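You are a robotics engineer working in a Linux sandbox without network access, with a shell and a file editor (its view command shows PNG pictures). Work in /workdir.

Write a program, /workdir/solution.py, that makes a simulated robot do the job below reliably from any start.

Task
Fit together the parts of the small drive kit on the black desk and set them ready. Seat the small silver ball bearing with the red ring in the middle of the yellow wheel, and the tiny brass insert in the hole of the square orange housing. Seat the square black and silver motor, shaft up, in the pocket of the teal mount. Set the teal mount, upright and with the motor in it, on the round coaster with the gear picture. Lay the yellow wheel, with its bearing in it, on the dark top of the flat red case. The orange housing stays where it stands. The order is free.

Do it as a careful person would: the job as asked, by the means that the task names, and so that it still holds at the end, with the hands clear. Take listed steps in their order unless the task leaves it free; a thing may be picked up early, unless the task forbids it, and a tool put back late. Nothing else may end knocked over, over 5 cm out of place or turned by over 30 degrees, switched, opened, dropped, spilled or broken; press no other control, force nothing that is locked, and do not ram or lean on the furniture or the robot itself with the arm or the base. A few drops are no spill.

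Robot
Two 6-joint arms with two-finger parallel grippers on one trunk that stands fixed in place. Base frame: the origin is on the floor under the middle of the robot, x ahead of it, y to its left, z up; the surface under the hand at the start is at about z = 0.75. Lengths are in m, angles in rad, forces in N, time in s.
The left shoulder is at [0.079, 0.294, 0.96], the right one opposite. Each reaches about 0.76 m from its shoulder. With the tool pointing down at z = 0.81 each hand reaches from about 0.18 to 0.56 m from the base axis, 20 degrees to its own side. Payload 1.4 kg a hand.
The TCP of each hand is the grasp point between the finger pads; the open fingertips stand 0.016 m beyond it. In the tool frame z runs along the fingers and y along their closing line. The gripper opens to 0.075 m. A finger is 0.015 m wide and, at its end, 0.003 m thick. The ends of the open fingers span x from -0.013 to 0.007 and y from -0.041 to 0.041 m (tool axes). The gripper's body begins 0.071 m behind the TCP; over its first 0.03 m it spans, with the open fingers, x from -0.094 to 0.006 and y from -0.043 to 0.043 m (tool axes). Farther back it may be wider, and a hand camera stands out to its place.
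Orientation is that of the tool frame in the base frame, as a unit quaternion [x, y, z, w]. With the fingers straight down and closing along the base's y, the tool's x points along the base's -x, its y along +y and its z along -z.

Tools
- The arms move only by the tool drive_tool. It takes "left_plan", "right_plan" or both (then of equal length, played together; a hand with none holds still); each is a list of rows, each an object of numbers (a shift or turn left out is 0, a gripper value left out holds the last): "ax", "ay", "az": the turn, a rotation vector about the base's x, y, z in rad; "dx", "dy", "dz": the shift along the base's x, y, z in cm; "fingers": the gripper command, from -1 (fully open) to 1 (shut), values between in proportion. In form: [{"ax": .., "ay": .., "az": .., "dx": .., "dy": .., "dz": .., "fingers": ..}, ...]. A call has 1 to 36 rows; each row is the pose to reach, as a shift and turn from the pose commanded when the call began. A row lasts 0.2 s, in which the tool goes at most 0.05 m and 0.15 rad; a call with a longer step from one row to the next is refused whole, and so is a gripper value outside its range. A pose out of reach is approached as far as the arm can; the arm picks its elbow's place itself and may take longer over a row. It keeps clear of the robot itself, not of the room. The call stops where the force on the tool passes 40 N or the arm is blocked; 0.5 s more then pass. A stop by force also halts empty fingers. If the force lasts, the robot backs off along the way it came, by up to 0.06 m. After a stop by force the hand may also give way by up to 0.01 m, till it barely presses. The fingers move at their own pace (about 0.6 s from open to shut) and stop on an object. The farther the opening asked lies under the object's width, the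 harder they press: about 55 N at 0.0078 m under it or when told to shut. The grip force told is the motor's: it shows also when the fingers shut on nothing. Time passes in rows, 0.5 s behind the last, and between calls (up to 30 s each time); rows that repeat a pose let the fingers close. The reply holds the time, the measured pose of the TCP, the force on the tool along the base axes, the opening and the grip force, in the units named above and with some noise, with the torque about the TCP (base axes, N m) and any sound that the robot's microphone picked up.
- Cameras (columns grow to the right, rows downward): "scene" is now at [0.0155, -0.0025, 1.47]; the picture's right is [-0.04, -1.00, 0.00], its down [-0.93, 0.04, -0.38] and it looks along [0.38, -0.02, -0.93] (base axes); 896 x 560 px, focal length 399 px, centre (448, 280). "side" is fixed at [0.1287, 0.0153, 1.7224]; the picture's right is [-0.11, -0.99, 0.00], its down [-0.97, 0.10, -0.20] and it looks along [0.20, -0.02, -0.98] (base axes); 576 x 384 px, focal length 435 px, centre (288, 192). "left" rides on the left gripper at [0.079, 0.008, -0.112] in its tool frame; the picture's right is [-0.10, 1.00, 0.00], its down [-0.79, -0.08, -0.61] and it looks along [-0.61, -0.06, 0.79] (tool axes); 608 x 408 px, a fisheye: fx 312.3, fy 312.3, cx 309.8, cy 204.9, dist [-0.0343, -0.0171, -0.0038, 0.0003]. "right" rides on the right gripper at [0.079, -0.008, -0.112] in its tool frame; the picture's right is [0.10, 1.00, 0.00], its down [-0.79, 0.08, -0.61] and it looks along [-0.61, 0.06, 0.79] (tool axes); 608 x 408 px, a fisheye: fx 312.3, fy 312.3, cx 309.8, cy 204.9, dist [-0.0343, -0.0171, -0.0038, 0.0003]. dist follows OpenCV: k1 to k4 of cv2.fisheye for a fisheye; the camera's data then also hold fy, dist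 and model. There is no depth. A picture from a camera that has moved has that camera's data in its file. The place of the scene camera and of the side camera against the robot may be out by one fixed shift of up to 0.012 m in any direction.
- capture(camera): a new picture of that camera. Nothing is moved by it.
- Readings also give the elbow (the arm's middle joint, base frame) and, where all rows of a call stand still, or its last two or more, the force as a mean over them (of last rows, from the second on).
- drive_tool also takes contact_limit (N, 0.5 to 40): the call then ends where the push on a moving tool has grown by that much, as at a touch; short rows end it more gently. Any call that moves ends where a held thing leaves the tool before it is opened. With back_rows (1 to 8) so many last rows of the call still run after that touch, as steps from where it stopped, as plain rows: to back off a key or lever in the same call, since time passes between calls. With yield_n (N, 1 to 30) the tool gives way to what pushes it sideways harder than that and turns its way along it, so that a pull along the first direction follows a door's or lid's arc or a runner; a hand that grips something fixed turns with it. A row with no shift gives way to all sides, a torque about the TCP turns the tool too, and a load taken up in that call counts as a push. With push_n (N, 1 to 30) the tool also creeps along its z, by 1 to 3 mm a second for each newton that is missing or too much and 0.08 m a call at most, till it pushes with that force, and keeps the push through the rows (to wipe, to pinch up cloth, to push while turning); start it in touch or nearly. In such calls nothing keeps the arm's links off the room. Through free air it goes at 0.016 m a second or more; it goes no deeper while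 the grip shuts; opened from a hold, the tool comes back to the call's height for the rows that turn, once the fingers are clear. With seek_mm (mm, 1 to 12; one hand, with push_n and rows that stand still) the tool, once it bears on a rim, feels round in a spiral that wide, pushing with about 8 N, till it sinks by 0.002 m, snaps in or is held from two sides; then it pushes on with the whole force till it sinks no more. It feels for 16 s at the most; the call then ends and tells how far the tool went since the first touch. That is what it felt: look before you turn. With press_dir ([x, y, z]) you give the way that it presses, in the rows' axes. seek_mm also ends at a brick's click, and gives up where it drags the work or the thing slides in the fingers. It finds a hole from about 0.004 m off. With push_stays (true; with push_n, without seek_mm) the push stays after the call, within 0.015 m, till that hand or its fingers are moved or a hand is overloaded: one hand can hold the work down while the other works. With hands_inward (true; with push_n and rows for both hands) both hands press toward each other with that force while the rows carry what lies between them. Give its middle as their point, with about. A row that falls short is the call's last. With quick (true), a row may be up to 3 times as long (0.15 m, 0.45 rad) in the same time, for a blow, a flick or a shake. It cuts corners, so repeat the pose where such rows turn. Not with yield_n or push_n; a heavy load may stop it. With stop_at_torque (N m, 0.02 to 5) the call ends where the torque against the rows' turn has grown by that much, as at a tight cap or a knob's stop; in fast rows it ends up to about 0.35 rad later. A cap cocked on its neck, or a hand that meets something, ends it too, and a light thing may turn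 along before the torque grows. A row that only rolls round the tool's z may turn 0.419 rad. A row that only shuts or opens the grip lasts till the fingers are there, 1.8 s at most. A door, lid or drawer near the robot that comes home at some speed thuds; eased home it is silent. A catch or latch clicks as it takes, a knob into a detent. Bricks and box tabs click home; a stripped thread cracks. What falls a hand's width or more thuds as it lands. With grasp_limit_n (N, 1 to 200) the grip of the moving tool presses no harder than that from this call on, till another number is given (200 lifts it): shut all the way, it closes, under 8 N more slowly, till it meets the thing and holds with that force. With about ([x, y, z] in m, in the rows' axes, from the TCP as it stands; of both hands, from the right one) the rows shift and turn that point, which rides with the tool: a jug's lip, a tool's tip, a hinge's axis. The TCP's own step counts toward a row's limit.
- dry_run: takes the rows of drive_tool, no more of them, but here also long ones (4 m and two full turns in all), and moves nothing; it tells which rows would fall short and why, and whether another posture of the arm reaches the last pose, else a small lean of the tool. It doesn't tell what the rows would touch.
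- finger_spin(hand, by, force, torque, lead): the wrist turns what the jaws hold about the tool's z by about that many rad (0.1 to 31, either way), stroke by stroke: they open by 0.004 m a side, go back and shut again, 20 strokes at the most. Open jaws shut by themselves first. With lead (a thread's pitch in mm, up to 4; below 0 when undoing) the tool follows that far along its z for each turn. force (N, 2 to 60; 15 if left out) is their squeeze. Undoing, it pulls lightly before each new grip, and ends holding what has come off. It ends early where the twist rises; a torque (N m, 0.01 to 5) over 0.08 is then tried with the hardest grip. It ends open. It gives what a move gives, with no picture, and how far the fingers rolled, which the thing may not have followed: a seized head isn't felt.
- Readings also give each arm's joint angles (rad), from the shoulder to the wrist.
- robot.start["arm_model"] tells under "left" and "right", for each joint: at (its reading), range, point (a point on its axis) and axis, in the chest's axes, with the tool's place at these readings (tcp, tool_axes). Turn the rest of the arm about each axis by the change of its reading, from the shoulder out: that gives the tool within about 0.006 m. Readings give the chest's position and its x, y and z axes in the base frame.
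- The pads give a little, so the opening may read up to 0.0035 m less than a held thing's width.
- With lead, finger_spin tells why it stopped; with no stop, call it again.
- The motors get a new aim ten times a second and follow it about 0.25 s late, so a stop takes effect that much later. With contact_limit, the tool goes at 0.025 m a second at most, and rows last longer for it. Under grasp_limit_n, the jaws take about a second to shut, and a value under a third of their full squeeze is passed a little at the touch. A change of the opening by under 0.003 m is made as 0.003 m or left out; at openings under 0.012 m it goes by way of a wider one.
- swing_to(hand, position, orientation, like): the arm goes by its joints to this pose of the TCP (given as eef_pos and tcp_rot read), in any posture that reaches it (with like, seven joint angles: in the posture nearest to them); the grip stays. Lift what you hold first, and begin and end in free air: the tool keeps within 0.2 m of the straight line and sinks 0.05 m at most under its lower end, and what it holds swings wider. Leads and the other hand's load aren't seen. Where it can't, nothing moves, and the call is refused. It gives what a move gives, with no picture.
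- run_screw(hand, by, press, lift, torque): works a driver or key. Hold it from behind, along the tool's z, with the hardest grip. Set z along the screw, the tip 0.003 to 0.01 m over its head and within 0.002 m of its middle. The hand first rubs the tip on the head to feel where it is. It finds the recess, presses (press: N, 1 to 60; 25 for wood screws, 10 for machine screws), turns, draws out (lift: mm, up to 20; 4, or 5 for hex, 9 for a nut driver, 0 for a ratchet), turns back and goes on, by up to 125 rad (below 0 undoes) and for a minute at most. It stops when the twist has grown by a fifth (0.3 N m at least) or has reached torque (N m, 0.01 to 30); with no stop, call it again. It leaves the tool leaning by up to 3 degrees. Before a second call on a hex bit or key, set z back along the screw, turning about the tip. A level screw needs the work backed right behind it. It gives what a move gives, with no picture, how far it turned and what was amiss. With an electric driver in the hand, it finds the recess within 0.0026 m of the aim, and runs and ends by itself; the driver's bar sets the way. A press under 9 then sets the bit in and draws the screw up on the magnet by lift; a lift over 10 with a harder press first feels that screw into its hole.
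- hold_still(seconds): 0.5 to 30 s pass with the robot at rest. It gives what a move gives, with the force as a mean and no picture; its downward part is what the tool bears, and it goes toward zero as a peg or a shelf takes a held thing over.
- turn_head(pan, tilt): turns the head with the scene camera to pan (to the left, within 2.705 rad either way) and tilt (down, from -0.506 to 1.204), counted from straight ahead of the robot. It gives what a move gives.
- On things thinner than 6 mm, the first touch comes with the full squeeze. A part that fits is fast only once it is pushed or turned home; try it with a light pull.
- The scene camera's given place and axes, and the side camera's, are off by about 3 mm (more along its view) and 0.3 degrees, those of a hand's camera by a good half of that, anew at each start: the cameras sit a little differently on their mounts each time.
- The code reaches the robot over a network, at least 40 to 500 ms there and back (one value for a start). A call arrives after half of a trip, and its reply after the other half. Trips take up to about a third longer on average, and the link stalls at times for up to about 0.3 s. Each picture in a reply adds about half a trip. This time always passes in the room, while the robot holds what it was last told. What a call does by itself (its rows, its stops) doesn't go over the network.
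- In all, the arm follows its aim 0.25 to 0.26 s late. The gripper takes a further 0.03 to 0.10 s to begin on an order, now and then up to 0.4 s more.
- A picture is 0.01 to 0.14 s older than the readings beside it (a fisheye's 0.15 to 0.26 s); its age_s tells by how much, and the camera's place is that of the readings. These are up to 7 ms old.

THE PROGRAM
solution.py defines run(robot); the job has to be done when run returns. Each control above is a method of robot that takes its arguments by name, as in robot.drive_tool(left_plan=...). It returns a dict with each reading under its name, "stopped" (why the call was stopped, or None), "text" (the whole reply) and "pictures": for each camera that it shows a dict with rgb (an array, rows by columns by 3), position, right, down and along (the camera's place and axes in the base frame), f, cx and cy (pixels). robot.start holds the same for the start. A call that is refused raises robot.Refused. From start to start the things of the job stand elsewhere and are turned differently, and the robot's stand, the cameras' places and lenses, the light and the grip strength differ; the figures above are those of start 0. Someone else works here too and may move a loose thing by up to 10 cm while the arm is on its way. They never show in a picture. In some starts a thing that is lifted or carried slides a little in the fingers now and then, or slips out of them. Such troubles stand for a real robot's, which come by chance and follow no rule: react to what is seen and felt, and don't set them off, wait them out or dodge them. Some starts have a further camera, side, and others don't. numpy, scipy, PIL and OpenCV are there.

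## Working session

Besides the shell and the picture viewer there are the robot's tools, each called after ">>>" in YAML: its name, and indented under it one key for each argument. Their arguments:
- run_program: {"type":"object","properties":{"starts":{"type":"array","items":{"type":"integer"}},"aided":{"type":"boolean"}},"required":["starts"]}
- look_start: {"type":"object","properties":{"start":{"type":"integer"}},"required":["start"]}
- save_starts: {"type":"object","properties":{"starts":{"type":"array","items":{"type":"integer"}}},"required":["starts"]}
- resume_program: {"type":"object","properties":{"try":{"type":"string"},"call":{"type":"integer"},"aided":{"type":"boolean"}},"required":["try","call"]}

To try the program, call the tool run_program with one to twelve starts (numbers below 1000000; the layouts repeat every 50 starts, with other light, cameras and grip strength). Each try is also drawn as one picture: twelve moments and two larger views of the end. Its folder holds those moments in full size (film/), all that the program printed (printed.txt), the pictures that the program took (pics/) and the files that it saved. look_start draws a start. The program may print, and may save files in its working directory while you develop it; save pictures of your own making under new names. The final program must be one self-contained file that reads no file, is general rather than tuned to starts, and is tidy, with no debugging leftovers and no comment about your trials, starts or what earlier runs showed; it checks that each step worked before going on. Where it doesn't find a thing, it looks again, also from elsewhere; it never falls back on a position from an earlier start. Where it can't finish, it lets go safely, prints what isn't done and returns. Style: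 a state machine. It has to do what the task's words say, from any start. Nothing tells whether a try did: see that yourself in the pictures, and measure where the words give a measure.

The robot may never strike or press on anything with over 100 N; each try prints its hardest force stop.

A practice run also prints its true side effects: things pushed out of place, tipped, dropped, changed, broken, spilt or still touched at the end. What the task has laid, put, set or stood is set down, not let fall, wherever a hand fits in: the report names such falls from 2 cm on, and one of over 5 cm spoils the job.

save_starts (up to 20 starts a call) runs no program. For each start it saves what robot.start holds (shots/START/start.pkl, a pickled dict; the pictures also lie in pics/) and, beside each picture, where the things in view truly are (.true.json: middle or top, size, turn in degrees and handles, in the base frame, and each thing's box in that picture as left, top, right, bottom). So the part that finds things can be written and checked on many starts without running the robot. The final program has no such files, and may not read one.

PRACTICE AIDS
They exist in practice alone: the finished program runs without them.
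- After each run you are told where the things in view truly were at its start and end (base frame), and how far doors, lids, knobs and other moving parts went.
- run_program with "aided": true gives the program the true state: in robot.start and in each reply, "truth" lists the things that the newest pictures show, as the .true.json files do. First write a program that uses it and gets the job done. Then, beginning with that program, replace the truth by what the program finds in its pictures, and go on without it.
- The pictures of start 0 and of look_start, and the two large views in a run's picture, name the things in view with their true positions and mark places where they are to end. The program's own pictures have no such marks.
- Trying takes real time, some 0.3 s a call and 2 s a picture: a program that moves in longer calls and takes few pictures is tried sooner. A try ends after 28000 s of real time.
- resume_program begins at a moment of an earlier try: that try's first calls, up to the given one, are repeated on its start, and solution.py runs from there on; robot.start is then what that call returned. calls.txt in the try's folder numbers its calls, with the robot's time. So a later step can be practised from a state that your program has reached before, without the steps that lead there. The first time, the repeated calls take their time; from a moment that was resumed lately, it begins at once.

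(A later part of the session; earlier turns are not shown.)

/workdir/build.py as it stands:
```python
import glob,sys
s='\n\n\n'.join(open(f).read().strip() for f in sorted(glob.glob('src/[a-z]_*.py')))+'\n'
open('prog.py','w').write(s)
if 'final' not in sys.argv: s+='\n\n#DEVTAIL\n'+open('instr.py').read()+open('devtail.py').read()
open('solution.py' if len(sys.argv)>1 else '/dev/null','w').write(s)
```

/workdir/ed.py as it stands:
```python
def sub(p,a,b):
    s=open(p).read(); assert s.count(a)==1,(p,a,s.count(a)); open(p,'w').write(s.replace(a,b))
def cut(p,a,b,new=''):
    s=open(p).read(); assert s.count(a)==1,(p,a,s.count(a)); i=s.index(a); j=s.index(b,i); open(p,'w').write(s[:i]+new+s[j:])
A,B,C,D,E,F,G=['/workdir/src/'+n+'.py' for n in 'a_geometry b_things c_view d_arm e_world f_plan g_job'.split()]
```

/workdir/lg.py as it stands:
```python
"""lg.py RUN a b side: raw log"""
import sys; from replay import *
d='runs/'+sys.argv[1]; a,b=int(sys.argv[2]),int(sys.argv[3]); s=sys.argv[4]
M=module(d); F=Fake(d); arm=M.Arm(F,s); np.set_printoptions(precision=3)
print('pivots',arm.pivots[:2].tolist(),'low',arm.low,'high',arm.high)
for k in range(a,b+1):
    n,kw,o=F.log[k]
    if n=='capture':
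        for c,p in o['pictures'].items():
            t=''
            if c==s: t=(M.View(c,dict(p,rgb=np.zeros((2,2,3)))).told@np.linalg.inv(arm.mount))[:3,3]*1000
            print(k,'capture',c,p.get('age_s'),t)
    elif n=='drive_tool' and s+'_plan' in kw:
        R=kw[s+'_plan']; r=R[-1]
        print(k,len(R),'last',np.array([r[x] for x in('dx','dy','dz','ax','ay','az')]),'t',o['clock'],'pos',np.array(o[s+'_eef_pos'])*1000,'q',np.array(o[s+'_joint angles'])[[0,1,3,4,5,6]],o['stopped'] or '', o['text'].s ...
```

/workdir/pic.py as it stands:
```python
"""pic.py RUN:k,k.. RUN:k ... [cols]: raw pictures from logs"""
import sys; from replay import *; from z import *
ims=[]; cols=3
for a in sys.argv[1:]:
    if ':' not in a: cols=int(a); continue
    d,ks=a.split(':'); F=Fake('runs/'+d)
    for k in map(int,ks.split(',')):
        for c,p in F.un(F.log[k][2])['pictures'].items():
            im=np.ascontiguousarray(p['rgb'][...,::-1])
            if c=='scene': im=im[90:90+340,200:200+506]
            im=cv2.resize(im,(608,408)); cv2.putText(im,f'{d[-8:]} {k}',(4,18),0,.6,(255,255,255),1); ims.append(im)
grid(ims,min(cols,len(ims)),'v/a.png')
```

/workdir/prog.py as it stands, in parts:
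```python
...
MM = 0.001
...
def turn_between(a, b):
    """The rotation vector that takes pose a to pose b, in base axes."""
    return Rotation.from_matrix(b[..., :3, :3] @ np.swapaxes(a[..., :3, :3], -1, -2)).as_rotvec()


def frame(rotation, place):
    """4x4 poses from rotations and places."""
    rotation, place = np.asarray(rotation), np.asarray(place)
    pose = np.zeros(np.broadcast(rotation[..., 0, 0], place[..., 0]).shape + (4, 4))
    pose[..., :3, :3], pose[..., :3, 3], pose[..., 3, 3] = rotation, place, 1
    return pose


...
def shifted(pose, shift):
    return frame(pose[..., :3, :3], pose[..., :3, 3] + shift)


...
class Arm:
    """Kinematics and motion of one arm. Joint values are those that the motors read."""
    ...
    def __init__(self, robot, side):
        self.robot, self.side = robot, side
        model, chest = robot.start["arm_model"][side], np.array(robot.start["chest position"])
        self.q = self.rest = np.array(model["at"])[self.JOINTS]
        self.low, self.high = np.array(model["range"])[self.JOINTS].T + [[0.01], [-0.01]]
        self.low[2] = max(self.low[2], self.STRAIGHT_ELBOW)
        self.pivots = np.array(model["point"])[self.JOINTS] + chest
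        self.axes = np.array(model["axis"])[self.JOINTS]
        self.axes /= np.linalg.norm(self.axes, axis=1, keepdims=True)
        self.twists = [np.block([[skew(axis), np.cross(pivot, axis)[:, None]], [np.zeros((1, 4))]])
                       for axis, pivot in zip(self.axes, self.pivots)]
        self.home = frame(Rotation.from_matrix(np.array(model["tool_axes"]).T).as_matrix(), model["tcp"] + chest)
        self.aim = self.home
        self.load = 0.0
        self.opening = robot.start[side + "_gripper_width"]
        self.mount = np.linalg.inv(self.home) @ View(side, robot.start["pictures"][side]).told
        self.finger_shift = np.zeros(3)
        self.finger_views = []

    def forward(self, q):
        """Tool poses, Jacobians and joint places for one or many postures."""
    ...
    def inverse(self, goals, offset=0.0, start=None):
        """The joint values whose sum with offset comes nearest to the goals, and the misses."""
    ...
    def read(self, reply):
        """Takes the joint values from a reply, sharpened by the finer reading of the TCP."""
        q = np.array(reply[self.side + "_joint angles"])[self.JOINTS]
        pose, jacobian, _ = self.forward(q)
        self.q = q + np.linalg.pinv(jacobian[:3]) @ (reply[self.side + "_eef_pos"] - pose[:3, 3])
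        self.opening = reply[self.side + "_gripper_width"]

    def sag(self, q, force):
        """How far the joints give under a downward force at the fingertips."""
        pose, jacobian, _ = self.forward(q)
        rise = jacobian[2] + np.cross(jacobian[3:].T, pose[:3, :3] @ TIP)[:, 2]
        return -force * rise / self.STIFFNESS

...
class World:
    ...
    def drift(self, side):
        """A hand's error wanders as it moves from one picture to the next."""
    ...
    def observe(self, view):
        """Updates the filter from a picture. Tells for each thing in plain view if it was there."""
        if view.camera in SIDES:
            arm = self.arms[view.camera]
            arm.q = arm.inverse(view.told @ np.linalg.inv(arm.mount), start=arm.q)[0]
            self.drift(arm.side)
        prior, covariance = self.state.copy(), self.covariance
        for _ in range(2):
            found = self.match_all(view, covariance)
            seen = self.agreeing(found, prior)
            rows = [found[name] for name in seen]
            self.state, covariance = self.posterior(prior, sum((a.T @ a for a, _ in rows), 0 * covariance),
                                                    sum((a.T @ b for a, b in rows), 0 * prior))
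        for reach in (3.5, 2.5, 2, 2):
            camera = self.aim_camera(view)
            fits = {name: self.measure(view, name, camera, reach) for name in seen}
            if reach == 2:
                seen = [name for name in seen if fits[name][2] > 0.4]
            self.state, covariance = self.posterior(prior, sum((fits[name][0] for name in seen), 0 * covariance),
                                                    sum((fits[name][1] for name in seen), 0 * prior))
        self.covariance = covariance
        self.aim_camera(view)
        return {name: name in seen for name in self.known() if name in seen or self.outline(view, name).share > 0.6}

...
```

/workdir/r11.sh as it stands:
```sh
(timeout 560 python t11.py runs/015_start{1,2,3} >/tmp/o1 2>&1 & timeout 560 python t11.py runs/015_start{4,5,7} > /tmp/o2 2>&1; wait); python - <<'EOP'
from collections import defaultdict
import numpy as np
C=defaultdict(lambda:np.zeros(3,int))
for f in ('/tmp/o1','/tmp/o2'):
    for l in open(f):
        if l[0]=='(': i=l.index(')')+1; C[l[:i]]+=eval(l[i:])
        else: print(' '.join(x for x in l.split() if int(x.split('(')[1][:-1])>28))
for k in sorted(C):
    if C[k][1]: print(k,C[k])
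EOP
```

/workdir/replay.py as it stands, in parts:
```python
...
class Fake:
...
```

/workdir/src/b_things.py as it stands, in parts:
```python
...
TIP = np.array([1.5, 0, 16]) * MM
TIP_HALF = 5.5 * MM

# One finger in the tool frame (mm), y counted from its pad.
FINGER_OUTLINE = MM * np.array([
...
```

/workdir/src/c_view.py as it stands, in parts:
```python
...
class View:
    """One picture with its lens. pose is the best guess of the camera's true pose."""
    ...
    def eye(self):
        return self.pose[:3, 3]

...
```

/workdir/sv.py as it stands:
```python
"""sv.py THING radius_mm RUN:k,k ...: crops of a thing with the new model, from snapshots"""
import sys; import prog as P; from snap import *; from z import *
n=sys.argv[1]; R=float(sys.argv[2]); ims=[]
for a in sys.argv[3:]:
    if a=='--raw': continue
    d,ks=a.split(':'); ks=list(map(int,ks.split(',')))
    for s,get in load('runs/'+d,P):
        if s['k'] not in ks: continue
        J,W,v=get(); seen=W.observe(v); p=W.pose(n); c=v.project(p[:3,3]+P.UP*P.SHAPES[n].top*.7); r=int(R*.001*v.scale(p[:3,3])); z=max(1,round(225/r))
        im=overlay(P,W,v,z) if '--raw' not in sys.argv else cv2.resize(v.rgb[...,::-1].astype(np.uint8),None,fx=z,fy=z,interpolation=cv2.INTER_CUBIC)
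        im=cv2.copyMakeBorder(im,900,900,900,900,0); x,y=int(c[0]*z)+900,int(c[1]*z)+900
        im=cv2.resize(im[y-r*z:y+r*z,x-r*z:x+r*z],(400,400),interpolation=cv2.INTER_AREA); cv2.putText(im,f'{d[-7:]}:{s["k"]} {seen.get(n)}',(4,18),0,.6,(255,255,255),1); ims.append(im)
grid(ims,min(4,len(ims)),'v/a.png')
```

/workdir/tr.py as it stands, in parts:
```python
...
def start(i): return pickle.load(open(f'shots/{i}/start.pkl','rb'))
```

View /workdir/v/a.png

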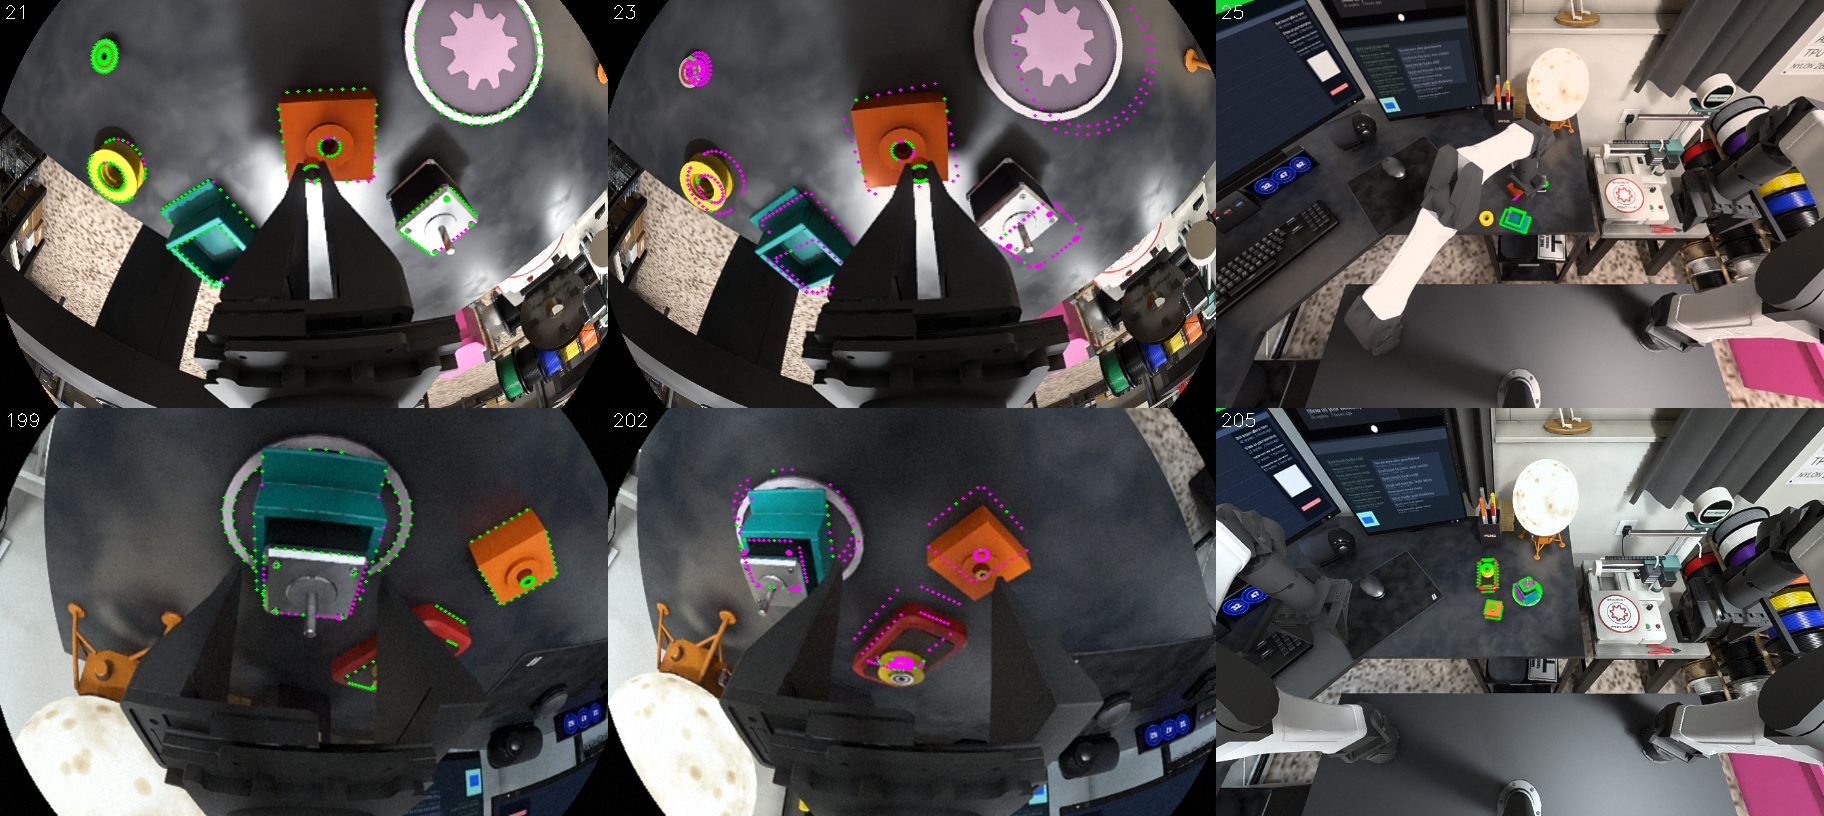

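```bash
cd /workdir && export OMP_NUM_THREADS=1 OPENBLAS_NUM_THREADS=1 && cat > t13.py <<'EOF'
import sys; import prog as P; from snap import *
A=[]
for d in sys.argv[1:]:
    F=Fake(d); arms={s:P.Arm(F,s) for s in P.SIDES}
    for k,(m,kw,o) in enumerate(F.log):
        if m in('drive_tool','turn_head'):
            for a in arms.values(): a.read(o)
        if m=='capture' and kw['camera'] in arms:
            a=arms[kw['camera']]; p=o['pictures'][kw['camera']]; e=a.forward(a.q)[0]@a.mount
            dd=np.linalg.norm(e[:3,3]-p['position'])*1000; A.append(dd)
            if dd>1.2: print(d[-1],k,round(dd,1),'elbow',a.q[2].round(2),p.get('age_s'),end=' | ')
print(np.percentile(A,[50,75,90,95,99]))
EOF
python t13.py runs/015_start* runs/012_start*; python lg.py 015_start1 199 204 right | cut -c1-220
```

```text
1 75 1.3 elbow 0.77 0.181 | 1 81 1.3 elbow 0.91 0.176 | 1 96 1.3 elbow 1.61 0.178 | 1 100 1.8 elbow 0.67 0.176 | 1 103 1.9 elbow 0.73 0.168 | 1 108 1.7 elbow 0.82 0.171 | 1 110 2.0 elbow 0.87 0.199 | 1 114 1.9 elbow 0.85 0.178 | 1 116 2.0 elbow 0.85 0.186 | 1 118 1.7 elbow 0.82 0.18 | 1 128 1.2 elbow 1.35 0.19 | 1 202 3.3 elbow 0.77 0.182 | 2 51 1.7 elbow 0.36 0.231 | 2 54 1.4 elbow 0.69 0.238 | 2 58 1.6 elbow 0.71 0.233 | 2 60 1.9 elbow 0.76 0.241 | 2 62 1.9 elbow 0.76 0.239 | 2 64 2.0 elbow 0.76 0.237 | 2 68 1.2 elbow 1.56 0.213 | 2 130 1.9 elbow 0.96 0.206 | 2 133 1.9 elbow 1.03 0.203 | 2 135 2.0 elbow 1.05 0.207 | 2 140 1.9 elbow 1.11 0.204 | 2 142 1.7 elbow 1.1 0.183 | 2 144 2.0 elbow 1.05 0.187 | 2 146 2.1 elbow 1.05 0.206 | 2 211 1.6 elbow 2.34 0.228 | 2 233 1.8 elbow 1.1 0.193 | 2 236 1.9 elbow 1.16 0.206 | 2 238 1.9 elbow 1.2 0.197 | 2 245 1.8 elbow 1.22 0.201 | 2 247 2.0 elbow 1.22 0.206 | 2 249 2.0 elbow 1.19 0.177 | 3 79 1.2 elbow 2.1 0.23 | 3 96 1.3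 elbow 2.1 0.22 | 3 98 1.3 elbow 2.08 0.241 | 3 109 1.3 elbow 2.08 0.214 | 3 131 2.0 elbow 1.58 0.171 | 3 133 2.0 elbow 1.56 0.189 | 3 135 1.9 elbow 1.56 0.174 | 3 137 1.8 elbow 1.56 0.186 | 3 142 1.7 elbow 1.58 0.178 | 3 144 1.8 elbow 1.57 0.19 | 3 146 1.7 elbow 1.56 0.178 | 3 148 1.4 elbow 1.56 0.196 | 3 151 1.8 elbow 1.59 0.184 | 3 159 1.5 elbow 1.58 0.198 | 3 162 1.7 elbow 1.69 0.196 | 3 166 1.9 elbow 2.44 0.235 | 3 169 2.5 elbow 2.53 0.239 | 3 171 2.3 elbow 2.57 0.237 | 3 176 1.9 elbow 2.6 0.209 | 3 183 2.3 elbow 2.6 0.242 | 3 185 2.1 elbow 2.6 0.209 | 3 187 2.3 elbow 2.57 0.226 | 4 21 1.8 elbow 0.58 0.22 | 4 23 1.3 elbow 0.35 0.216 | 4 24 1.9 elbow 0.35 0.218 | 4 32 1.7 elbow 0.66 0.23 | 4 33 1.8 elbow 0.66 0.211 | 4 37 1.7 elbow 0.73 0.239 | 4 39 1.7 elbow 0.73 0.212 | 4 41 1.7 elbow 0.73 0.215 | 4 43 2.0 elbow 0.73 0.237 | 4 48 1.7 elbow 0.74 0.216 | 4 50 1.8 elbow 0.72 0.212 | 4 52 2.5 elbow 0.67 0.224 | 4 54 1.7 elbow 0.7 0.23 | 4 56 2.1 elbow 0.68 0.23 | 4 61 1.8 elbow 0.7 0.225 | 4 63 1.8 elbow 0.69 0.227 | 4 65 1.9 elbow 0.65 0.213 | 4 67 1.8 elbow 0.66 0.236 | 4 70 1.6 elbow 0.68 0.225 | 4 75 1.9 elbow 0.61 0.241 | 4 78 2.0 elbow 1.51 0.235 | 5 21 4.0 elbow 0.36 0.174 | 5 23 6.8 elbow 0.36 0.173 | 5 98 1.5 elbow 0.55 0.167 | 7 6 1.7 elbow 0.36 0.196 | 7 10 1.5 elbow 0.58 0.19 | 7 13 2.1 elbow 0.72 0.186 | 7 20 1.5 elbow 0.77 0.18 | 7 23 1.9 elbow 0.76 0.202 | 7 25 1.6 elbow 0.77 0.173 | 7 27 1.8 elbow 0.73 0.199 | 7 115 1.5 elbow 1.92 0.2 | 7 122 1.3 elbow 2.59 0.199 | 7 127 1.4 elbow 2.73 0.187 | 7 131 1.4 elbow 2.76 0.181 | 7 133 1.3 elbow 2.74 0.196 | 7 154 1.5 elbow 0.77 0.195 | 7 157 1.6 elbow 0.83 0.201 | 7 159 1.7 elbow 0.88 0.186 | 7 164 1.6 elbow 0.92 0.178 | 7 166 1.4 elbow 0.92 0.183 | 7 168 1.4 elbow 0.89 0.194 | 0 6 1.4 elbow 0.69 0.188 | 0 9 1.4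 elbow 0.8 0.182 | 0 11 1.5 elbow 0.84 0.211 | 0 16 1.5 elbow 0.87 0.18 | 0 18 1.2 elbow 0.83 0.206 | 0 139 1.2 elbow 2.09 0.22 | 0 142 1.3 elbow 2.13 0.213 | 0 144 1.3 elbow 2.17 0.218 | 0 147 1.2 elbow 2.19 0.211 | 0 151 1.2 elbow 2.18 0.219 | 0 183 1.3 elbow 2.06 0.209 | 0 186 1.2 elbow 2.12 0.199 | 0 193 1.6 elbow 2.14 0.201 | 0 196 1.3 elbow 2.15 0.211 | 0 202 1.3 elbow 2.18 0.195 | 0 204 1.3 elbow 2.18 0.183 | 0 206 1.2 elbow 2.17 0.202 | 0 226 1.8 elbow 1.56 0.234 | 0 229 2.1 elbow 1.63 0.217 | 0 231 1.9 elbow 1.67 0.213 | 0 239 2.1 elbow 1.7 0.212 | 0 241 2.0 elbow 1.7 0.205 | 0 243 1.7 elbow 1.7 0.231 | 0 247 2.6 elbow 0.72 0.217 | 0 249 2.7 elbow 0.71 0.216 | 0 253 2.6 elbow 0.64 0.214 | 0 256 2.4 elbow 1.4 0.21 | 6 34 1.2 elbow 1.9 0.215 | 6 120 1.4 elbow 1.84 0.191 | 6 122 1.5 elbow 1.84 0.2 | 6 124 1.4 elbow 1.84 0.198 | 6 128 1.6 elbow 1.85 0.191 | 6 130 1.6 elbow 1.85 0.192 | 6 132 1.7 elbow 1.85 0.203 | 6 134 1.4 elbow 1.85 0.215 | 6 136 1.5 elbow 1.86 0.216 | 6 138 1.3 elbow 1.87 0.204 | 6 142 1.3 elbow 1.89 0.187 | 6 146 1.4 elbow 1.84 0.193 | 6 148 1.4 elbow 1.86 0.204 | 6 152 1.4 elbow 1.87 0.214 | 6 155 1.4 elbow 1.88 0.216 | 6 162 1.3 elbow 1.88 0.217 | 6 165 1.6 elbow 1.56 0.187 | 6 169 1.8 elbow 2.62 0.189 | 6 172 1.6 elbow 2.7 0.189 | 6 174 1.4 elbow 2.74 0.187 | 6 177 1.3 elbow 2.77 0.199 | 6 179 1.4 elbow 2.78 0.191 | 6 181 1.5 elbow 2.76 0.193 | 6 209 1.4 elbow 1.85 0.219 | 6 211 1.5 elbow 1.88 0.187 | 6 214 1.4 elbow 1.9 0.19 | 6 216 1.3 elbow 1.9 0.211 | [0.8 1.1 1.7 1.9 2.5]
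pivots [[0.0601, -0.3, 0.9189999999999999], [0.0747, -0.2863, 0.9599]] low [-2.573 -1.526  0.3   -1.526  0.045 -2.049] high [3.009 2.049 3.044 1.526 3.097 2.049]
199 capture right 0.189 [514.674 -27.893 800.12 ]
200 7 last [-0.187 -0.112  3.579 -0.012  0.021  0.   ] t 278.3 pos [515.  -27.8 842.1] q [ 0.536  1.239  0.41   1.264  1.552 -0.038]  
201 8 last [-6.778  6.872  0.393 -0.004 -0.012 -0.007] t 280.6 pos [445.6  38.7 843.9] q [0.719 1.052 0.77  1.093 1.604 0.14 ]  
202 capture right 0.182 [443.221  35.998 840.328]
203 4 last [-0.319 -0.351  0.586 -0.013  0.014 -0.001] t 282.3 pos [444.1  36.9 853.6] q [0.719 1.058 0.719 1.148 1.606 0.14 ]  
204 25 last [-20.159 -44.78   13.165  -0.02    0.25   -0.515] t 288.0 pos [ 245.7 -411.   988. ] q [-0.463 -0.04   1.836  1.377  1.541 -0.51 ]  
```

```bash
cd /workdir && export OMP_NUM_THREADS=1 OPENBLAS_NUM_THREADS=1 && cat > t13.py <<'EOF'
import sys; import prog as P; from snap import *
A=[];B=[];C=[]
for d in sys.argv[1:]:
    F=Fake(d); arms={s:P.Arm(F,s) for s in P.SIDES}; last=None
    for k,(m,kw,o) in enumerate(F.log):
        if m in('drive_tool','turn_head'):
            last=o
            for a in arms.values(): a.read(o)
        if m=='capture' and kw['camera'] in arms:
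            a=arms[kw['camera']]; p=o['pictures'][kw['camera']]; e=a.forward(a.q)[0]
            t=P.frame(P.Rotation.from_matrix(np.array([p[key] for key in ("right","down","along")]).T).as_matrix(),p['position'])@np.linalg.inv(a.mount)
            r=P.frame(P.Rotation.from_quat(last[a.side+'_tcp_rot']).as_matrix(),last[a.side+'_eef_pos'])
            dd=np.linalg.norm((e-t)[:3,3])*1000; A.append(dd); B.append(np.linalg.norm(P.turn_between(e,t))*1000); C.append(np.linalg.norm(P.turn_between(r,t))*1000)
            if dd>.8: print(d[-1],k,round(dd,1),'elbow',a.q[2].round(2),end=' | ')
print(); print(np.percentile(A,[50,75,90,95,99]),np.percentile(B,[50,75,90,95,99]),np.percentile(C,[50,75,90,95,99])); print(last['left_tcp_rot'],last['left_eef_pos'],last['left_joint angles'])
EOF
python t13.py runs/015_start* runs/012_start*
```

```text
1 22 0.9 elbow 1.06 | 1 24 0.8 elbow 1.07 | 1 75 1.5 elbow 0.77 | 1 77 1.1 elbow 0.84 | 1 79 1.2 elbow 0.9 | 1 81 1.3 elbow 0.91 | 1 83 1.0 elbow 0.86 | 1 85 1.0 elbow 0.86 | 1 87 1.0 elbow 0.86 | 1 89 1.0 elbow 0.88 | 1 93 1.0 elbow 0.83 | 1 96 1.4 elbow 1.61 | 1 100 1.9 elbow 0.67 | 1 103 2.1 elbow 0.73 | 1 108 1.9 elbow 0.82 | 1 110 2.0 elbow 0.87 | 1 114 1.9 elbow 0.85 | 1 116 2.1 elbow 0.85 | 1 118 1.8 elbow 0.82 | 1 124 1.3 elbow 1.34 | 1 126 1.1 elbow 1.35 | 1 128 1.3 elbow 1.35 | 1 131 1.3 elbow 1.37 | 1 138 0.9 elbow 1.38 | 1 141 1.2 elbow 1.46 | 1 145 0.9 elbow 2.53 | 1 181 0.8 elbow 1.69 | 1 189 0.8 elbow 0.74 | 1 191 0.9 elbow 0.76 | 1 199 1.0 elbow 0.7 | 1 202 5.1 elbow 0.77 | 2 51 1.7 elbow 0.36 | 2 54 1.4 elbow 0.69 | 2 58 1.7 elbow 0.71 | 2 60 2.0 elbow 0.76 | 2 62 2.0 elbow 0.76 | 2 64 2.1 elbow 0.76 | 2 68 1.3 elbow 1.56 | 2 70 1.1 elbow 1.57 | 2 72 1.0 elbow 1.57 | 2 74 1.1 elbow 1.57 | 2 78 1.0 elbow 1.59 | 2 80 1.0 elbow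 1.59 | 2 82 0.9 elbow 1.57 | 2 84 1.1 elbow 1.58 | 2 88 1.3 elbow 1.58 | 2 92 1.2 elbow 1.57 | 2 95 0.8 elbow 1.58 | 2 99 1.3 elbow 1.56 | 2 102 0.9 elbow 1.54 | 2 115 0.9 elbow 1.41 | 2 117 0.9 elbow 1.42 | 2 119 0.9 elbow 1.39 | 2 130 1.4 elbow 0.96 | 2 133 1.5 elbow 1.03 | 2 135 1.6 elbow 1.05 | 2 140 1.4 elbow 1.11 | 2 142 1.4 elbow 1.1 | 2 144 1.8 elbow 1.05 | 2 146 1.9 elbow 1.05 | 2 198 1.1 elbow 1.31 | 2 202 1.1 elbow 2.21 | 2 205 1.0 elbow 2.29 | 2 207 1.2 elbow 2.32 | 2 209 1.2 elbow 2.34 | 2 211 1.6 elbow 2.34 | 2 213 1.2 elbow 2.33 | 2 233 1.5 elbow 1.1 | 2 236 1.5 elbow 1.16 | 2 238 1.4 elbow 1.2 | 2 245 1.5 elbow 1.22 | 2 247 1.6 elbow 1.22 | 2 249 1.5 elbow 1.19 | 3 6 1.0 elbow 1.16 | 3 9 0.9 elbow 1.25 | 3 13 1.1 elbow 1.31 | 3 15 0.9 elbow 1.31 | 3 17 1.2 elbow 1.3 | 3 21 1.0 elbow 1.78 | 3 25 1.0 elbow 1.79 | 3 29 0.9 elbow 1.79 | 3 31 1.0 elbow 1.78 | 3 35 1.1 elbow 1.8 | 3 38 0.9 elbow 1.8 | 3 43 1.0 elbow 1.78 | 3 46 0.8 elbow 1.77 | 3 59 1.2 elbow 1.35 | 3 62 0.8 elbow 1.43 | 3 64 1.0 elbow 1.46 | 3 69 1.0 elbow 1.45 | 3 71 0.9 elbow 1.45 | 3 73 0.9 elbow 1.44 | 3 77 1.3 elbow 2.1 | 3 79 1.2 elbow 2.1 | 3 83 1.3 elbow 2.1 | 3 85 1.1 elbow 2.09 | 3 87 0.9 elbow 2.09 | 3 89 1.3 elbow 2.1 | 3 91 1.1 elbow 2.1 | 3 96 1.3 elbow 2.1 | 3 98 1.4 elbow 2.08 | 3 100 1.2 elbow 2.09 | 3 102 1.3 elbow 2.09 | 3 105 1.3 elbow 2.1 | 3 109 1.4 elbow 2.08 | 3 112 1.0 elbow 1.98 | 3 131 1.9 elbow 1.58 | 3 133 1.9 elbow 1.56 | 3 135 1.9 elbow 1.56 | 3 137 1.8 elbow 1.56 | 3 142 1.6 elbow 1.58 | 3 144 1.5 elbow 1.57 | 3 146 1.6 elbow 1.56 | 3 148 1.3 elbow 1.56 | 3 151 1.7 elbow 1.59 | 3 159 1.4 elbow 1.58 | 3 162 1.7 elbow 1.69 | 3 166 2.0 elbow 2.44 | 3 169 2.5 elbow 2.53 | 3 171 2.3 elbow 2.57 | 3 176 2.0 elbow 2.6 | 3 183 2.3 elbow 2.6 | 3 185 2.2 elbow 2.6 | 3 187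 2.4 elbow 2.57 | 3 221 0.8 elbow 1.69 | 4 21 2.2 elbow 0.58 | 4 23 1.3 elbow 0.35 | 4 24 2.4 elbow 0.35 | 4 32 1.9 elbow 0.66 | 4 33 2.0 elbow 0.66 | 4 37 1.9 elbow 0.73 | 4 39 2.1 elbow 0.73 | 4 41 2.2 elbow 0.73 | 4 43 2.2 elbow 0.73 | 4 48 2.0 elbow 0.74 | 4 50 2.1 elbow 0.72 | 4 52 2.9 elbow 0.67 | 4 54 2.0 elbow 0.7 | 4 56 2.4 elbow 0.68 | 4 61 2.0 elbow 0.7 | 4 63 2.2 elbow 0.69 | 4 65 2.1 elbow 0.65 | 4 67 2.0 elbow 0.66 | 4 70 2.0 elbow 0.68 | 4 75 2.1 elbow 0.61 | 4 78 2.1 elbow 1.51 | 4 134 0.9 elbow 1.52 | 4 136 1.1 elbow 1.53 | 4 138 1.2 elbow 1.53 | 4 142 1.0 elbow 1.54 | 4 149 1.1 elbow 1.55 | 4 152 1.1 elbow 1.81 | 4 161 0.8 elbow 2.27 | 4 187 1.2 elbow 1.92 | 4 192 1.1 elbow 2.01 | 4 197 0.8 elbow 2.02 | 4 199 1.2 elbow 2.01 | 4 213 1.0 elbow 0.78 | 5 11 1.0 elbow 1.34 | 5 21 8.2 elbow 0.36 | 5 23 12.3 elbow 0.36 | 5 38 0.9 elbow 1.15 | 5 98 2.4 elbow 0.55 | 5 115 0.9 elbow 1.28 | 5 117 1.0 elbow 1.31 | 5 123 0.8 elbow 1.32 | 5 129 1.0 elbow 1.31 | 5 131 0.9 elbow 1.31 | 5 141 0.8 elbow 1.31 | 5 146 1.0 elbow 1.33 | 5 156 0.8 elbow 1.34 | 5 158 1.0 elbow 1.34 | 5 162 0.9 elbow 1.35 | 5 164 0.8 elbow 1.34 | 5 186 1.3 elbow 1.38 | 5 190 0.8 elbow 1.38 | 5 200 0.9 elbow 1.37 | 5 206 0.8 elbow 1.38 | 5 225 0.9 elbow 1.03 | 5 244 0.9 elbow 1.37 | 5 246 0.9 elbow 1.38 | 5 248 0.9 elbow 1.38 | 5 256 0.9 elbow 1.39 | 5 309 1.4 elbow 2.21 | 5 317 0.9 elbow 2.24 | 5 333 0.9 elbow 1.01 | 5 336 0.9 elbow 1.36 | 5 344 0.9 elbow 2.0 | 7 6 1.7 elbow 0.36 | 7 10 1.5 elbow 0.58 | 7 13 2.2 elbow 0.72 | 7 20 1.5 elbow 0.77 | 7 23 2.0 elbow 0.76 | 7 25 1.6 elbow 0.77 | 7 27 1.8 elbow 0.73 | 7 67 0.9 elbow 2.36 | 7 69 0.9 elbow 2.37 | 7 82 0.8 elbow 2.3 | 7 101 1.1 elbow 1.89 | 7 103 1.0 elbow 1.89 | 7 108 1.0 elbow 1.92 | 7 115 1.5 elbow 1.92 | 7 118 0.9 elbow 1.72 | 7 122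 1.2 elbow 2.59 | 7 125 1.1 elbow 2.68 | 7 127 1.4 elbow 2.73 | 7 129 1.2 elbow 2.76 | 7 131 1.3 elbow 2.76 | 7 133 1.4 elbow 2.74 | 7 141 1.0 elbow 1.71 | 7 154 1.5 elbow 0.77 | 7 157 1.7 elbow 0.83 | 7 159 1.6 elbow 0.88 | 7 164 1.6 elbow 0.92 | 7 166 1.4 elbow 0.92 | 7 168 1.4 elbow 0.89 | 0 6 1.6 elbow 0.69 | 0 9 1.5 elbow 0.8 | 0 11 1.8 elbow 0.84 | 0 14 1.3 elbow 0.87 | 0 16 1.6 elbow 0.87 | 0 18 1.3 elbow 0.83 | 0 48 0.9 elbow 1.99 | 0 51 1.1 elbow 2.07 | 0 53 0.8 elbow 2.09 | 0 56 0.8 elbow 2.11 | 0 58 0.9 elbow 2.11 | 0 66 1.0 elbow 1.28 | 0 68 1.0 elbow 1.27 | 0 72 0.8 elbow 1.27 | 0 82 0.8 elbow 1.28 | 0 90 1.1 elbow 1.33 | 0 94 0.9 elbow 1.27 | 0 96 0.8 elbow 1.27 | 0 98 0.9 elbow 1.31 | 0 100 1.0 elbow 1.31 | 0 102 0.8 elbow 1.29 | 0 104 1.0 elbow 1.3 | 0 108 0.8 elbow 1.32 | 0 114 0.9 elbow 1.32 | 0 116 0.9 elbow 1.32 | 0 126 0.9 elbow 1.34 | 0 132 0.8 elbow 1.33 | 0 139 1.2 elbow 2.09 | 0 142 1.2 elbow 2.13 | 0 144 1.2 elbow 2.17 | 0 147 1.4 elbow 2.19 | 0 149 1.1 elbow 2.19 | 0 151 1.2 elbow 2.18 | 0 176 0.8 elbow 1.57 | 0 183 1.4 elbow 2.06 | 0 186 1.3 elbow 2.12 | 0 193 1.5 elbow 2.14 | 0 196 1.4 elbow 2.15 | 0 202 1.4 elbow 2.18 | 0 204 1.3 elbow 2.18 | 0 206 1.2 elbow 2.17 | 0 226 1.8 elbow 1.56 | 0 229 2.0 elbow 1.63 | 0 231 1.8 elbow 1.67 | 0 239 2.0 elbow 1.7 | 0 241 2.1 elbow 1.7 | 0 243 1.8 elbow 1.7 | 0 247 2.6 elbow 0.72 | 0 249 2.7 elbow 0.71 | 0 253 2.4 elbow 0.64 | 0 256 2.4 elbow 1.4 | 6 6 0.9 elbow 1.54 | 6 9 0.9 elbow 1.63 | 6 11 1.0 elbow 1.67 | 6 14 0.9 elbow 1.67 | 6 16 1.0 elbow 1.68 | 6 18 0.9 elbow 1.65 | 6 22 1.2 elbow 1.9 | 6 24 1.3 elbow 1.88 | 6 26 1.1 elbow 1.89 | 6 28 1.0 elbow 1.91 | 6 30 1.1 elbow 1.91 | 6 32 0.8 elbow 1.9 | 6 34 1.3 elbow 1.9 | 6 36 1.2 elbow 1.9 | 6 38 1.2 elbow 1.9 | 6 40 1.1 elbow 1.9 | 6 44 1.1 elbow 1.9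 | 6 49 1.1 elbow 1.87 | 6 52 1.0 elbow 1.75 | 6 79 0.8 elbow 1.56 | 6 83 0.8 elbow 2.19 | 6 85 0.9 elbow 2.21 | 6 87 1.1 elbow 2.22 | 6 89 0.9 elbow 2.23 | 6 91 0.9 elbow 2.24 | 6 97 1.0 elbow 2.21 | 6 100 0.9 elbow 2.08 | 6 104 1.1 elbow 2.13 | 6 107 0.9 elbow 2.14 | 6 109 1.0 elbow 2.19 | 6 116 1.0 elbow 2.19 | 6 120 1.3 elbow 1.84 | 6 122 1.3 elbow 1.84 | 6 124 1.2 elbow 1.84 | 6 128 1.5 elbow 1.85 | 6 130 1.5 elbow 1.85 | 6 132 1.6 elbow 1.85 | 6 134 1.4 elbow 1.85 | 6 136 1.4 elbow 1.86 | 6 138 1.2 elbow 1.87 | 6 140 1.2 elbow 1.88 | 6 142 1.2 elbow 1.89 | 6 144 1.1 elbow 1.82 | 6 146 1.4 elbow 1.84 | 6 148 1.3 elbow 1.86 | 6 150 1.1 elbow 1.87 | 6 152 1.3 elbow 1.87 | 6 155 1.4 elbow 1.88 | 6 162 1.5 elbow 1.88 | 6 165 1.5 elbow 1.56 | 6 169 1.9 elbow 2.62 | 6 172 1.6 elbow 2.7 | 6 174 1.6 elbow 2.74 | 6 177 1.3 elbow 2.77 | 6 179 1.4 elbow 2.78 | 6 181 1.6 elbow 2.76 | 6 187 1.0 elbow 1.73 | 6 191 0.9 elbow 1.72 | 6 193 0.9 elbow 1.73 | 6 199 0.9 elbow 1.72 | 6 206 1.2 elbow 1.79 | 6 209 1.3 elbow 1.85 | 6 211 1.4 elbow 1.88 | 6 214 1.3 elbow 1.9 | 6 216 1.3 elbow 1.9 | 6 218 1.2 elbow 1.89 | 
[0.8 1.2 1.6 2.  2.4] [1.3 1.7 2.4 3.3 5.1] [1.5 2.  2.6 3.1 4.4]
[-0.014, 0.999, 0.0, 0.044] [0.2572, 0.4241, 0.9819] [-0.504, -0.073, 0.0, 1.878, 1.26, 1.529, -0.475]
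```

```bash
cd /workdir && export OMP_NUM_THREADS=1 OPENBLAS_NUM_THREADS=1 && cat > t14.py <<'EOF'
import sys; import prog as P; from snap import *
np.set_printoptions(precision=2)
for d in sys.argv[1:]:
  F=Fake(d); last=None; D={'left':[],'right':[]}
  for k,(m,kw,o) in enumerate(F.log):
    if m in('drive_tool','turn_head'): last=o
    if m=='capture' and kw['camera'] in D:
        s=kw['camera']; p=o['pictures'][s]; R=P.Rotation.from_quat(last[s+'_tcp_rot']).as_matrix()
        D[s].append((R,(np.array(p['position'])-last[s+'_eef_pos'])*1000))
  for s,L in D.items():
    if len(L)<10: continue
    A=np.vstack([np.c_[R,np.eye(3)] for R,_ in L]); y=np.concatenate([v for _,v in L]); 
    w=np.ones(len(y))
    for _ in range(5): x=np.linalg.lstsq(np.r_[A*w[:,None],np.c_[np.zeros((3,3)),np.eye(3)*.05]],np.r_[y*w,0,0,0],rcond=None)[0]; r=y-A@x; w=1/np.sqrt(1+(r/.5)**2)
    x0=np.median([R.T@v for R,v in L],0); r0=np.array([v-R@x0 for R,v in L]); a=P.Arm(F,s)
    print(d[-10:],s,x,'res',np.median(abs(r.reshape(-1,3)),0),'| tool only',x0,np.median(abs(r0),0),'| mount',a.mount[:3,3]*1000)
print(F.start['arm_model']['left']['tcp'],F.start['left_eef_pos'],F.start['chest position'],F.start['pictures']['left']['position'],F.start['arm_model']['left']['tool_axes'])
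EOF
python t14.py runs/015_start* runs/012_start*
```

```text
015_start1 left [  78.77    7.77 -112.52    0.75    0.77    0.43] res [0.14 0.17 0.09] | tool only [  78.15    8.66 -112.88] [0.29 0.13 0.1 ] | mount [  78.12    8.51 -112.93]
015_start1 right [  79.     -7.71 -112.16    1.03   -0.15   -0.12] res [0.1  0.11 0.1 ] | tool only [  78.49   -8.19 -112.  ] [0.86 0.55 0.11] | mount [  78.     -7.77 -112.13]
015_start2 left [  78.87    7.71 -112.33   -0.75    1.11    0.57] res [0.14 0.12 0.13] | tool only [  79.91    8.18 -113.1 ] [0.29 0.17 0.29] | mount [  79.39    8.99 -112.81]
015_start2 right [  79.29   -7.74 -111.77    0.31    1.14    0.3 ] res [0.1  0.12 0.1 ] | tool only [  78.41   -6.89 -111.85] [0.36 0.22 0.11] | mount [  78.39   -6.38 -111.97]
015_start3 left [  78.88    7.74 -112.5    -0.06   -1.41    0.56] res [0.11 0.17 0.1 ] | tool only [  78.1    6.6 -113. ] [0.26 0.21 0.11] | mount [  79.02    6.39 -112.83]
015_start3 right [  78.9    -7.75 -110.2    -0.91   -1.02    1.75] res [0.11 0.08 0.13] | tool only [  79.97   -8.36 -111.97] [0.22 0.11 0.11] | mount [  80.05   -8.63 -111.62]
015_start4 left [  79.03    7.72 -112.07    0.15    0.87    0.74] res [0.11 0.12 0.15] | tool only [  79.35    8.38 -112.78] [0.38 0.34 0.14] | mount [  78.92    8.69 -112.51]
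015_start4 right [  78.94   -7.71 -112.41    0.66    0.53   -0.37] res [0.11 0.09 0.14] | tool only [  78.36   -7.68 -111.84] [0.17 0.19 0.12] | mount [  78.45   -7.3  -112.14]
015_start5 left [  78.98    7.93 -112.27    0.43    0.64    0.58] res [0.13 0.17 0.12] | tool only [  78.86    8.67 -112.85] [0.19 0.16 0.12] | mount [  78.35    8.62 -113.1 ]
015_start5 right [  78.87   -7.84 -112.4     0.72    0.37   -0.33] res [0.08 0.1  0.1 ] | tool only [  78.31   -7.63 -111.74] [0.15 0.12 0.18] | mount [  78.09   -7.67 -112.19]
015_start7 left [  78.97    7.69 -112.42    0.83   -0.43    0.4 ] res [0.11 0.1  0.08] | tool only [  78.15    7.96 -112.75] [0.32 0.34 0.11] | mount [  78.11    7.24 -112.79]
015_start7 right [  78.93   -7.78 -113.56    0.24   -0.84   -1.43] res [0.18 0.19 0.14] | tool only [  79.2    -8.4  -112.11] [0.4  0.29 0.13] | mount [  78.78   -8.71 -112.11]
012_start0 left [  78.96    7.66 -112.59    0.18   -1.33    0.45] res [0.16 0.17 0.1 ] | tool only [  78.16    6.54 -112.95] [0.27 0.15 0.13] | mount [  78.79    6.09 -112.99]
012_start0 right [  78.91   -7.62 -109.76   -0.69   -1.16    2.23] res [0.11 0.11 0.09] | tool only [  79.82   -7.85 -112.01] [0.49 0.39 0.09] | mount [  79.72   -8.97 -112.05]
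012_start6 left [  79.02    7.87 -112.41   -1.     -0.5     0.52] res [0.13 0.13 0.14] | tool only [  79.53    6.98 -112.97] [0.13 0.21 0.2 ] | mount [  79.91    7.76 -112.93]
012_start6 right [  79.03   -7.98 -112.09   -1.1     0.51    0.01] res [0.07 0.12 0.1 ] | tool only [  78.87   -6.82 -112.09] [0.15 0.19 0.09] | mount [  80.04   -7.19 -112.08]
[0.35, 0.186, 0.0068] [0.35, 0.1859, 0.9666] [0.0, -0.0002, 0.9599] [0.27 0.19 1.08] [[-0.9999, -0.0017, -0.0105], [-0.0017, 1.0, 0.002], [0.0105, 0.002, -0.9999]]
```

```bash
cd /workdir && export OMP_NUM_THREADS=1 OPENBLAS_NUM_THREADS=1
cat > p7.py <<'EOF'
from ed import *
sub(D,'''        self.mount = np.linalg.inv(self.home) @ View(side, robot.start["pictures"][side]).told
''','''        told = View(side, robot.start["pictures"][side]).told
        self.mount = frame(self.home[:3, :3].T @ told[:3, :3], CAMERA_PLACES[side])
        self.camera_bias = (told - self.home @ self.mount)[:3, 3]
''')
sub(D,'''    def sag(self, q, force):''','''    def read_camera(self, view):
        """Takes the joint values from the place of the hand's camera; tells whether the arm was at rest."""
        before, pose = self.forward(self.q)[0], shifted(view.told, -self.camera_bias) @ np.linalg.inv(self.mount)
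        self.q = self.inverse(pose, start=self.q)[0]
        return np.linalg.norm((pose - before)[:3, 3]) < 0.8 * MM

    def sag(self, q, force):''')
sub(B,"TIP_HALF = 5.5 * MM\n","TIP_HALF = 5.5 * MM\nCAMERA_PLACES = {\"left\": MM * np.array([79, 7.8, -112.3]), \"right\": MM * np.array([79, -7.8, -112.3])}\n")
sub(E,'''            arm = self.arms[view.camera]
            arm.q = arm.inverse(view.told @ np.linalg.inv(arm.mount), start=arm.q)[0]
            self.drift(arm.side)
''','''            self.drift(view.camera)
''')
EOF
python p7.py && python build.py && cat > t13.py <<'EOF'
import sys; import prog as P; from snap import *
A=[]
for d in sys.argv[1:]:
    F=Fake(d); arms={s:P.Arm(F,s) for s in P.SIDES}
    for k,(m,kw,o) in enumerate(F.log):
        if m in('drive_tool','turn_head'):
            for a in arms.values(): a.read(o)
        if m=='capture' and kw['camera'] in arms:
            a=arms[kw['camera']]; e=a.forward(a.q)[0]; a.read_camera(P.View(a.side,dict(o['pictures'][a.side],rgb=np.zeros((2,2,3)))))
            dd=np.linalg.norm((e-a.forward(a.q)[0])[:3,3])*1000; A.append(dd)
            if dd>.9: print(d[-1],k,round(dd,1),'e',a.q[2].round(2),end=' | ')
print(); print(np.percentile(A,[50,75,90,95,99]).round(2).tolist())
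EOF
python t13.py runs/015_start* runs/012_start* | cut -c1-1500
```

```text
1 202 4.7 e 0.78 | 2 28 0.9 e 1.13 | 2 51 2.3 e 0.42 | 2 110 1.0 e 1.34 | 2 112 1.2 e 1.38 | 2 115 1.0 e 1.41 | 2 119 1.2 e 1.39 | 2 130 1.0 e 0.95 | 2 133 0.9 e 1.02 | 2 140 0.9 e 1.11 | 2 142 0.9 e 1.1 | 2 166 1.0 e 1.57 | 2 198 1.0 e 1.31 | 4 24 2.1 e 0.42 | 4 52 1.2 e 0.65 | 5 21 8.4 e 0.42 | 5 23 4.5 e 0.42 | 5 32 0.9 e 1.06 | 5 98 2.2 e 0.56 | 5 309 1.3 e 2.21 | 
[0.4, 0.51, 0.65, 0.78, 1.22]
```

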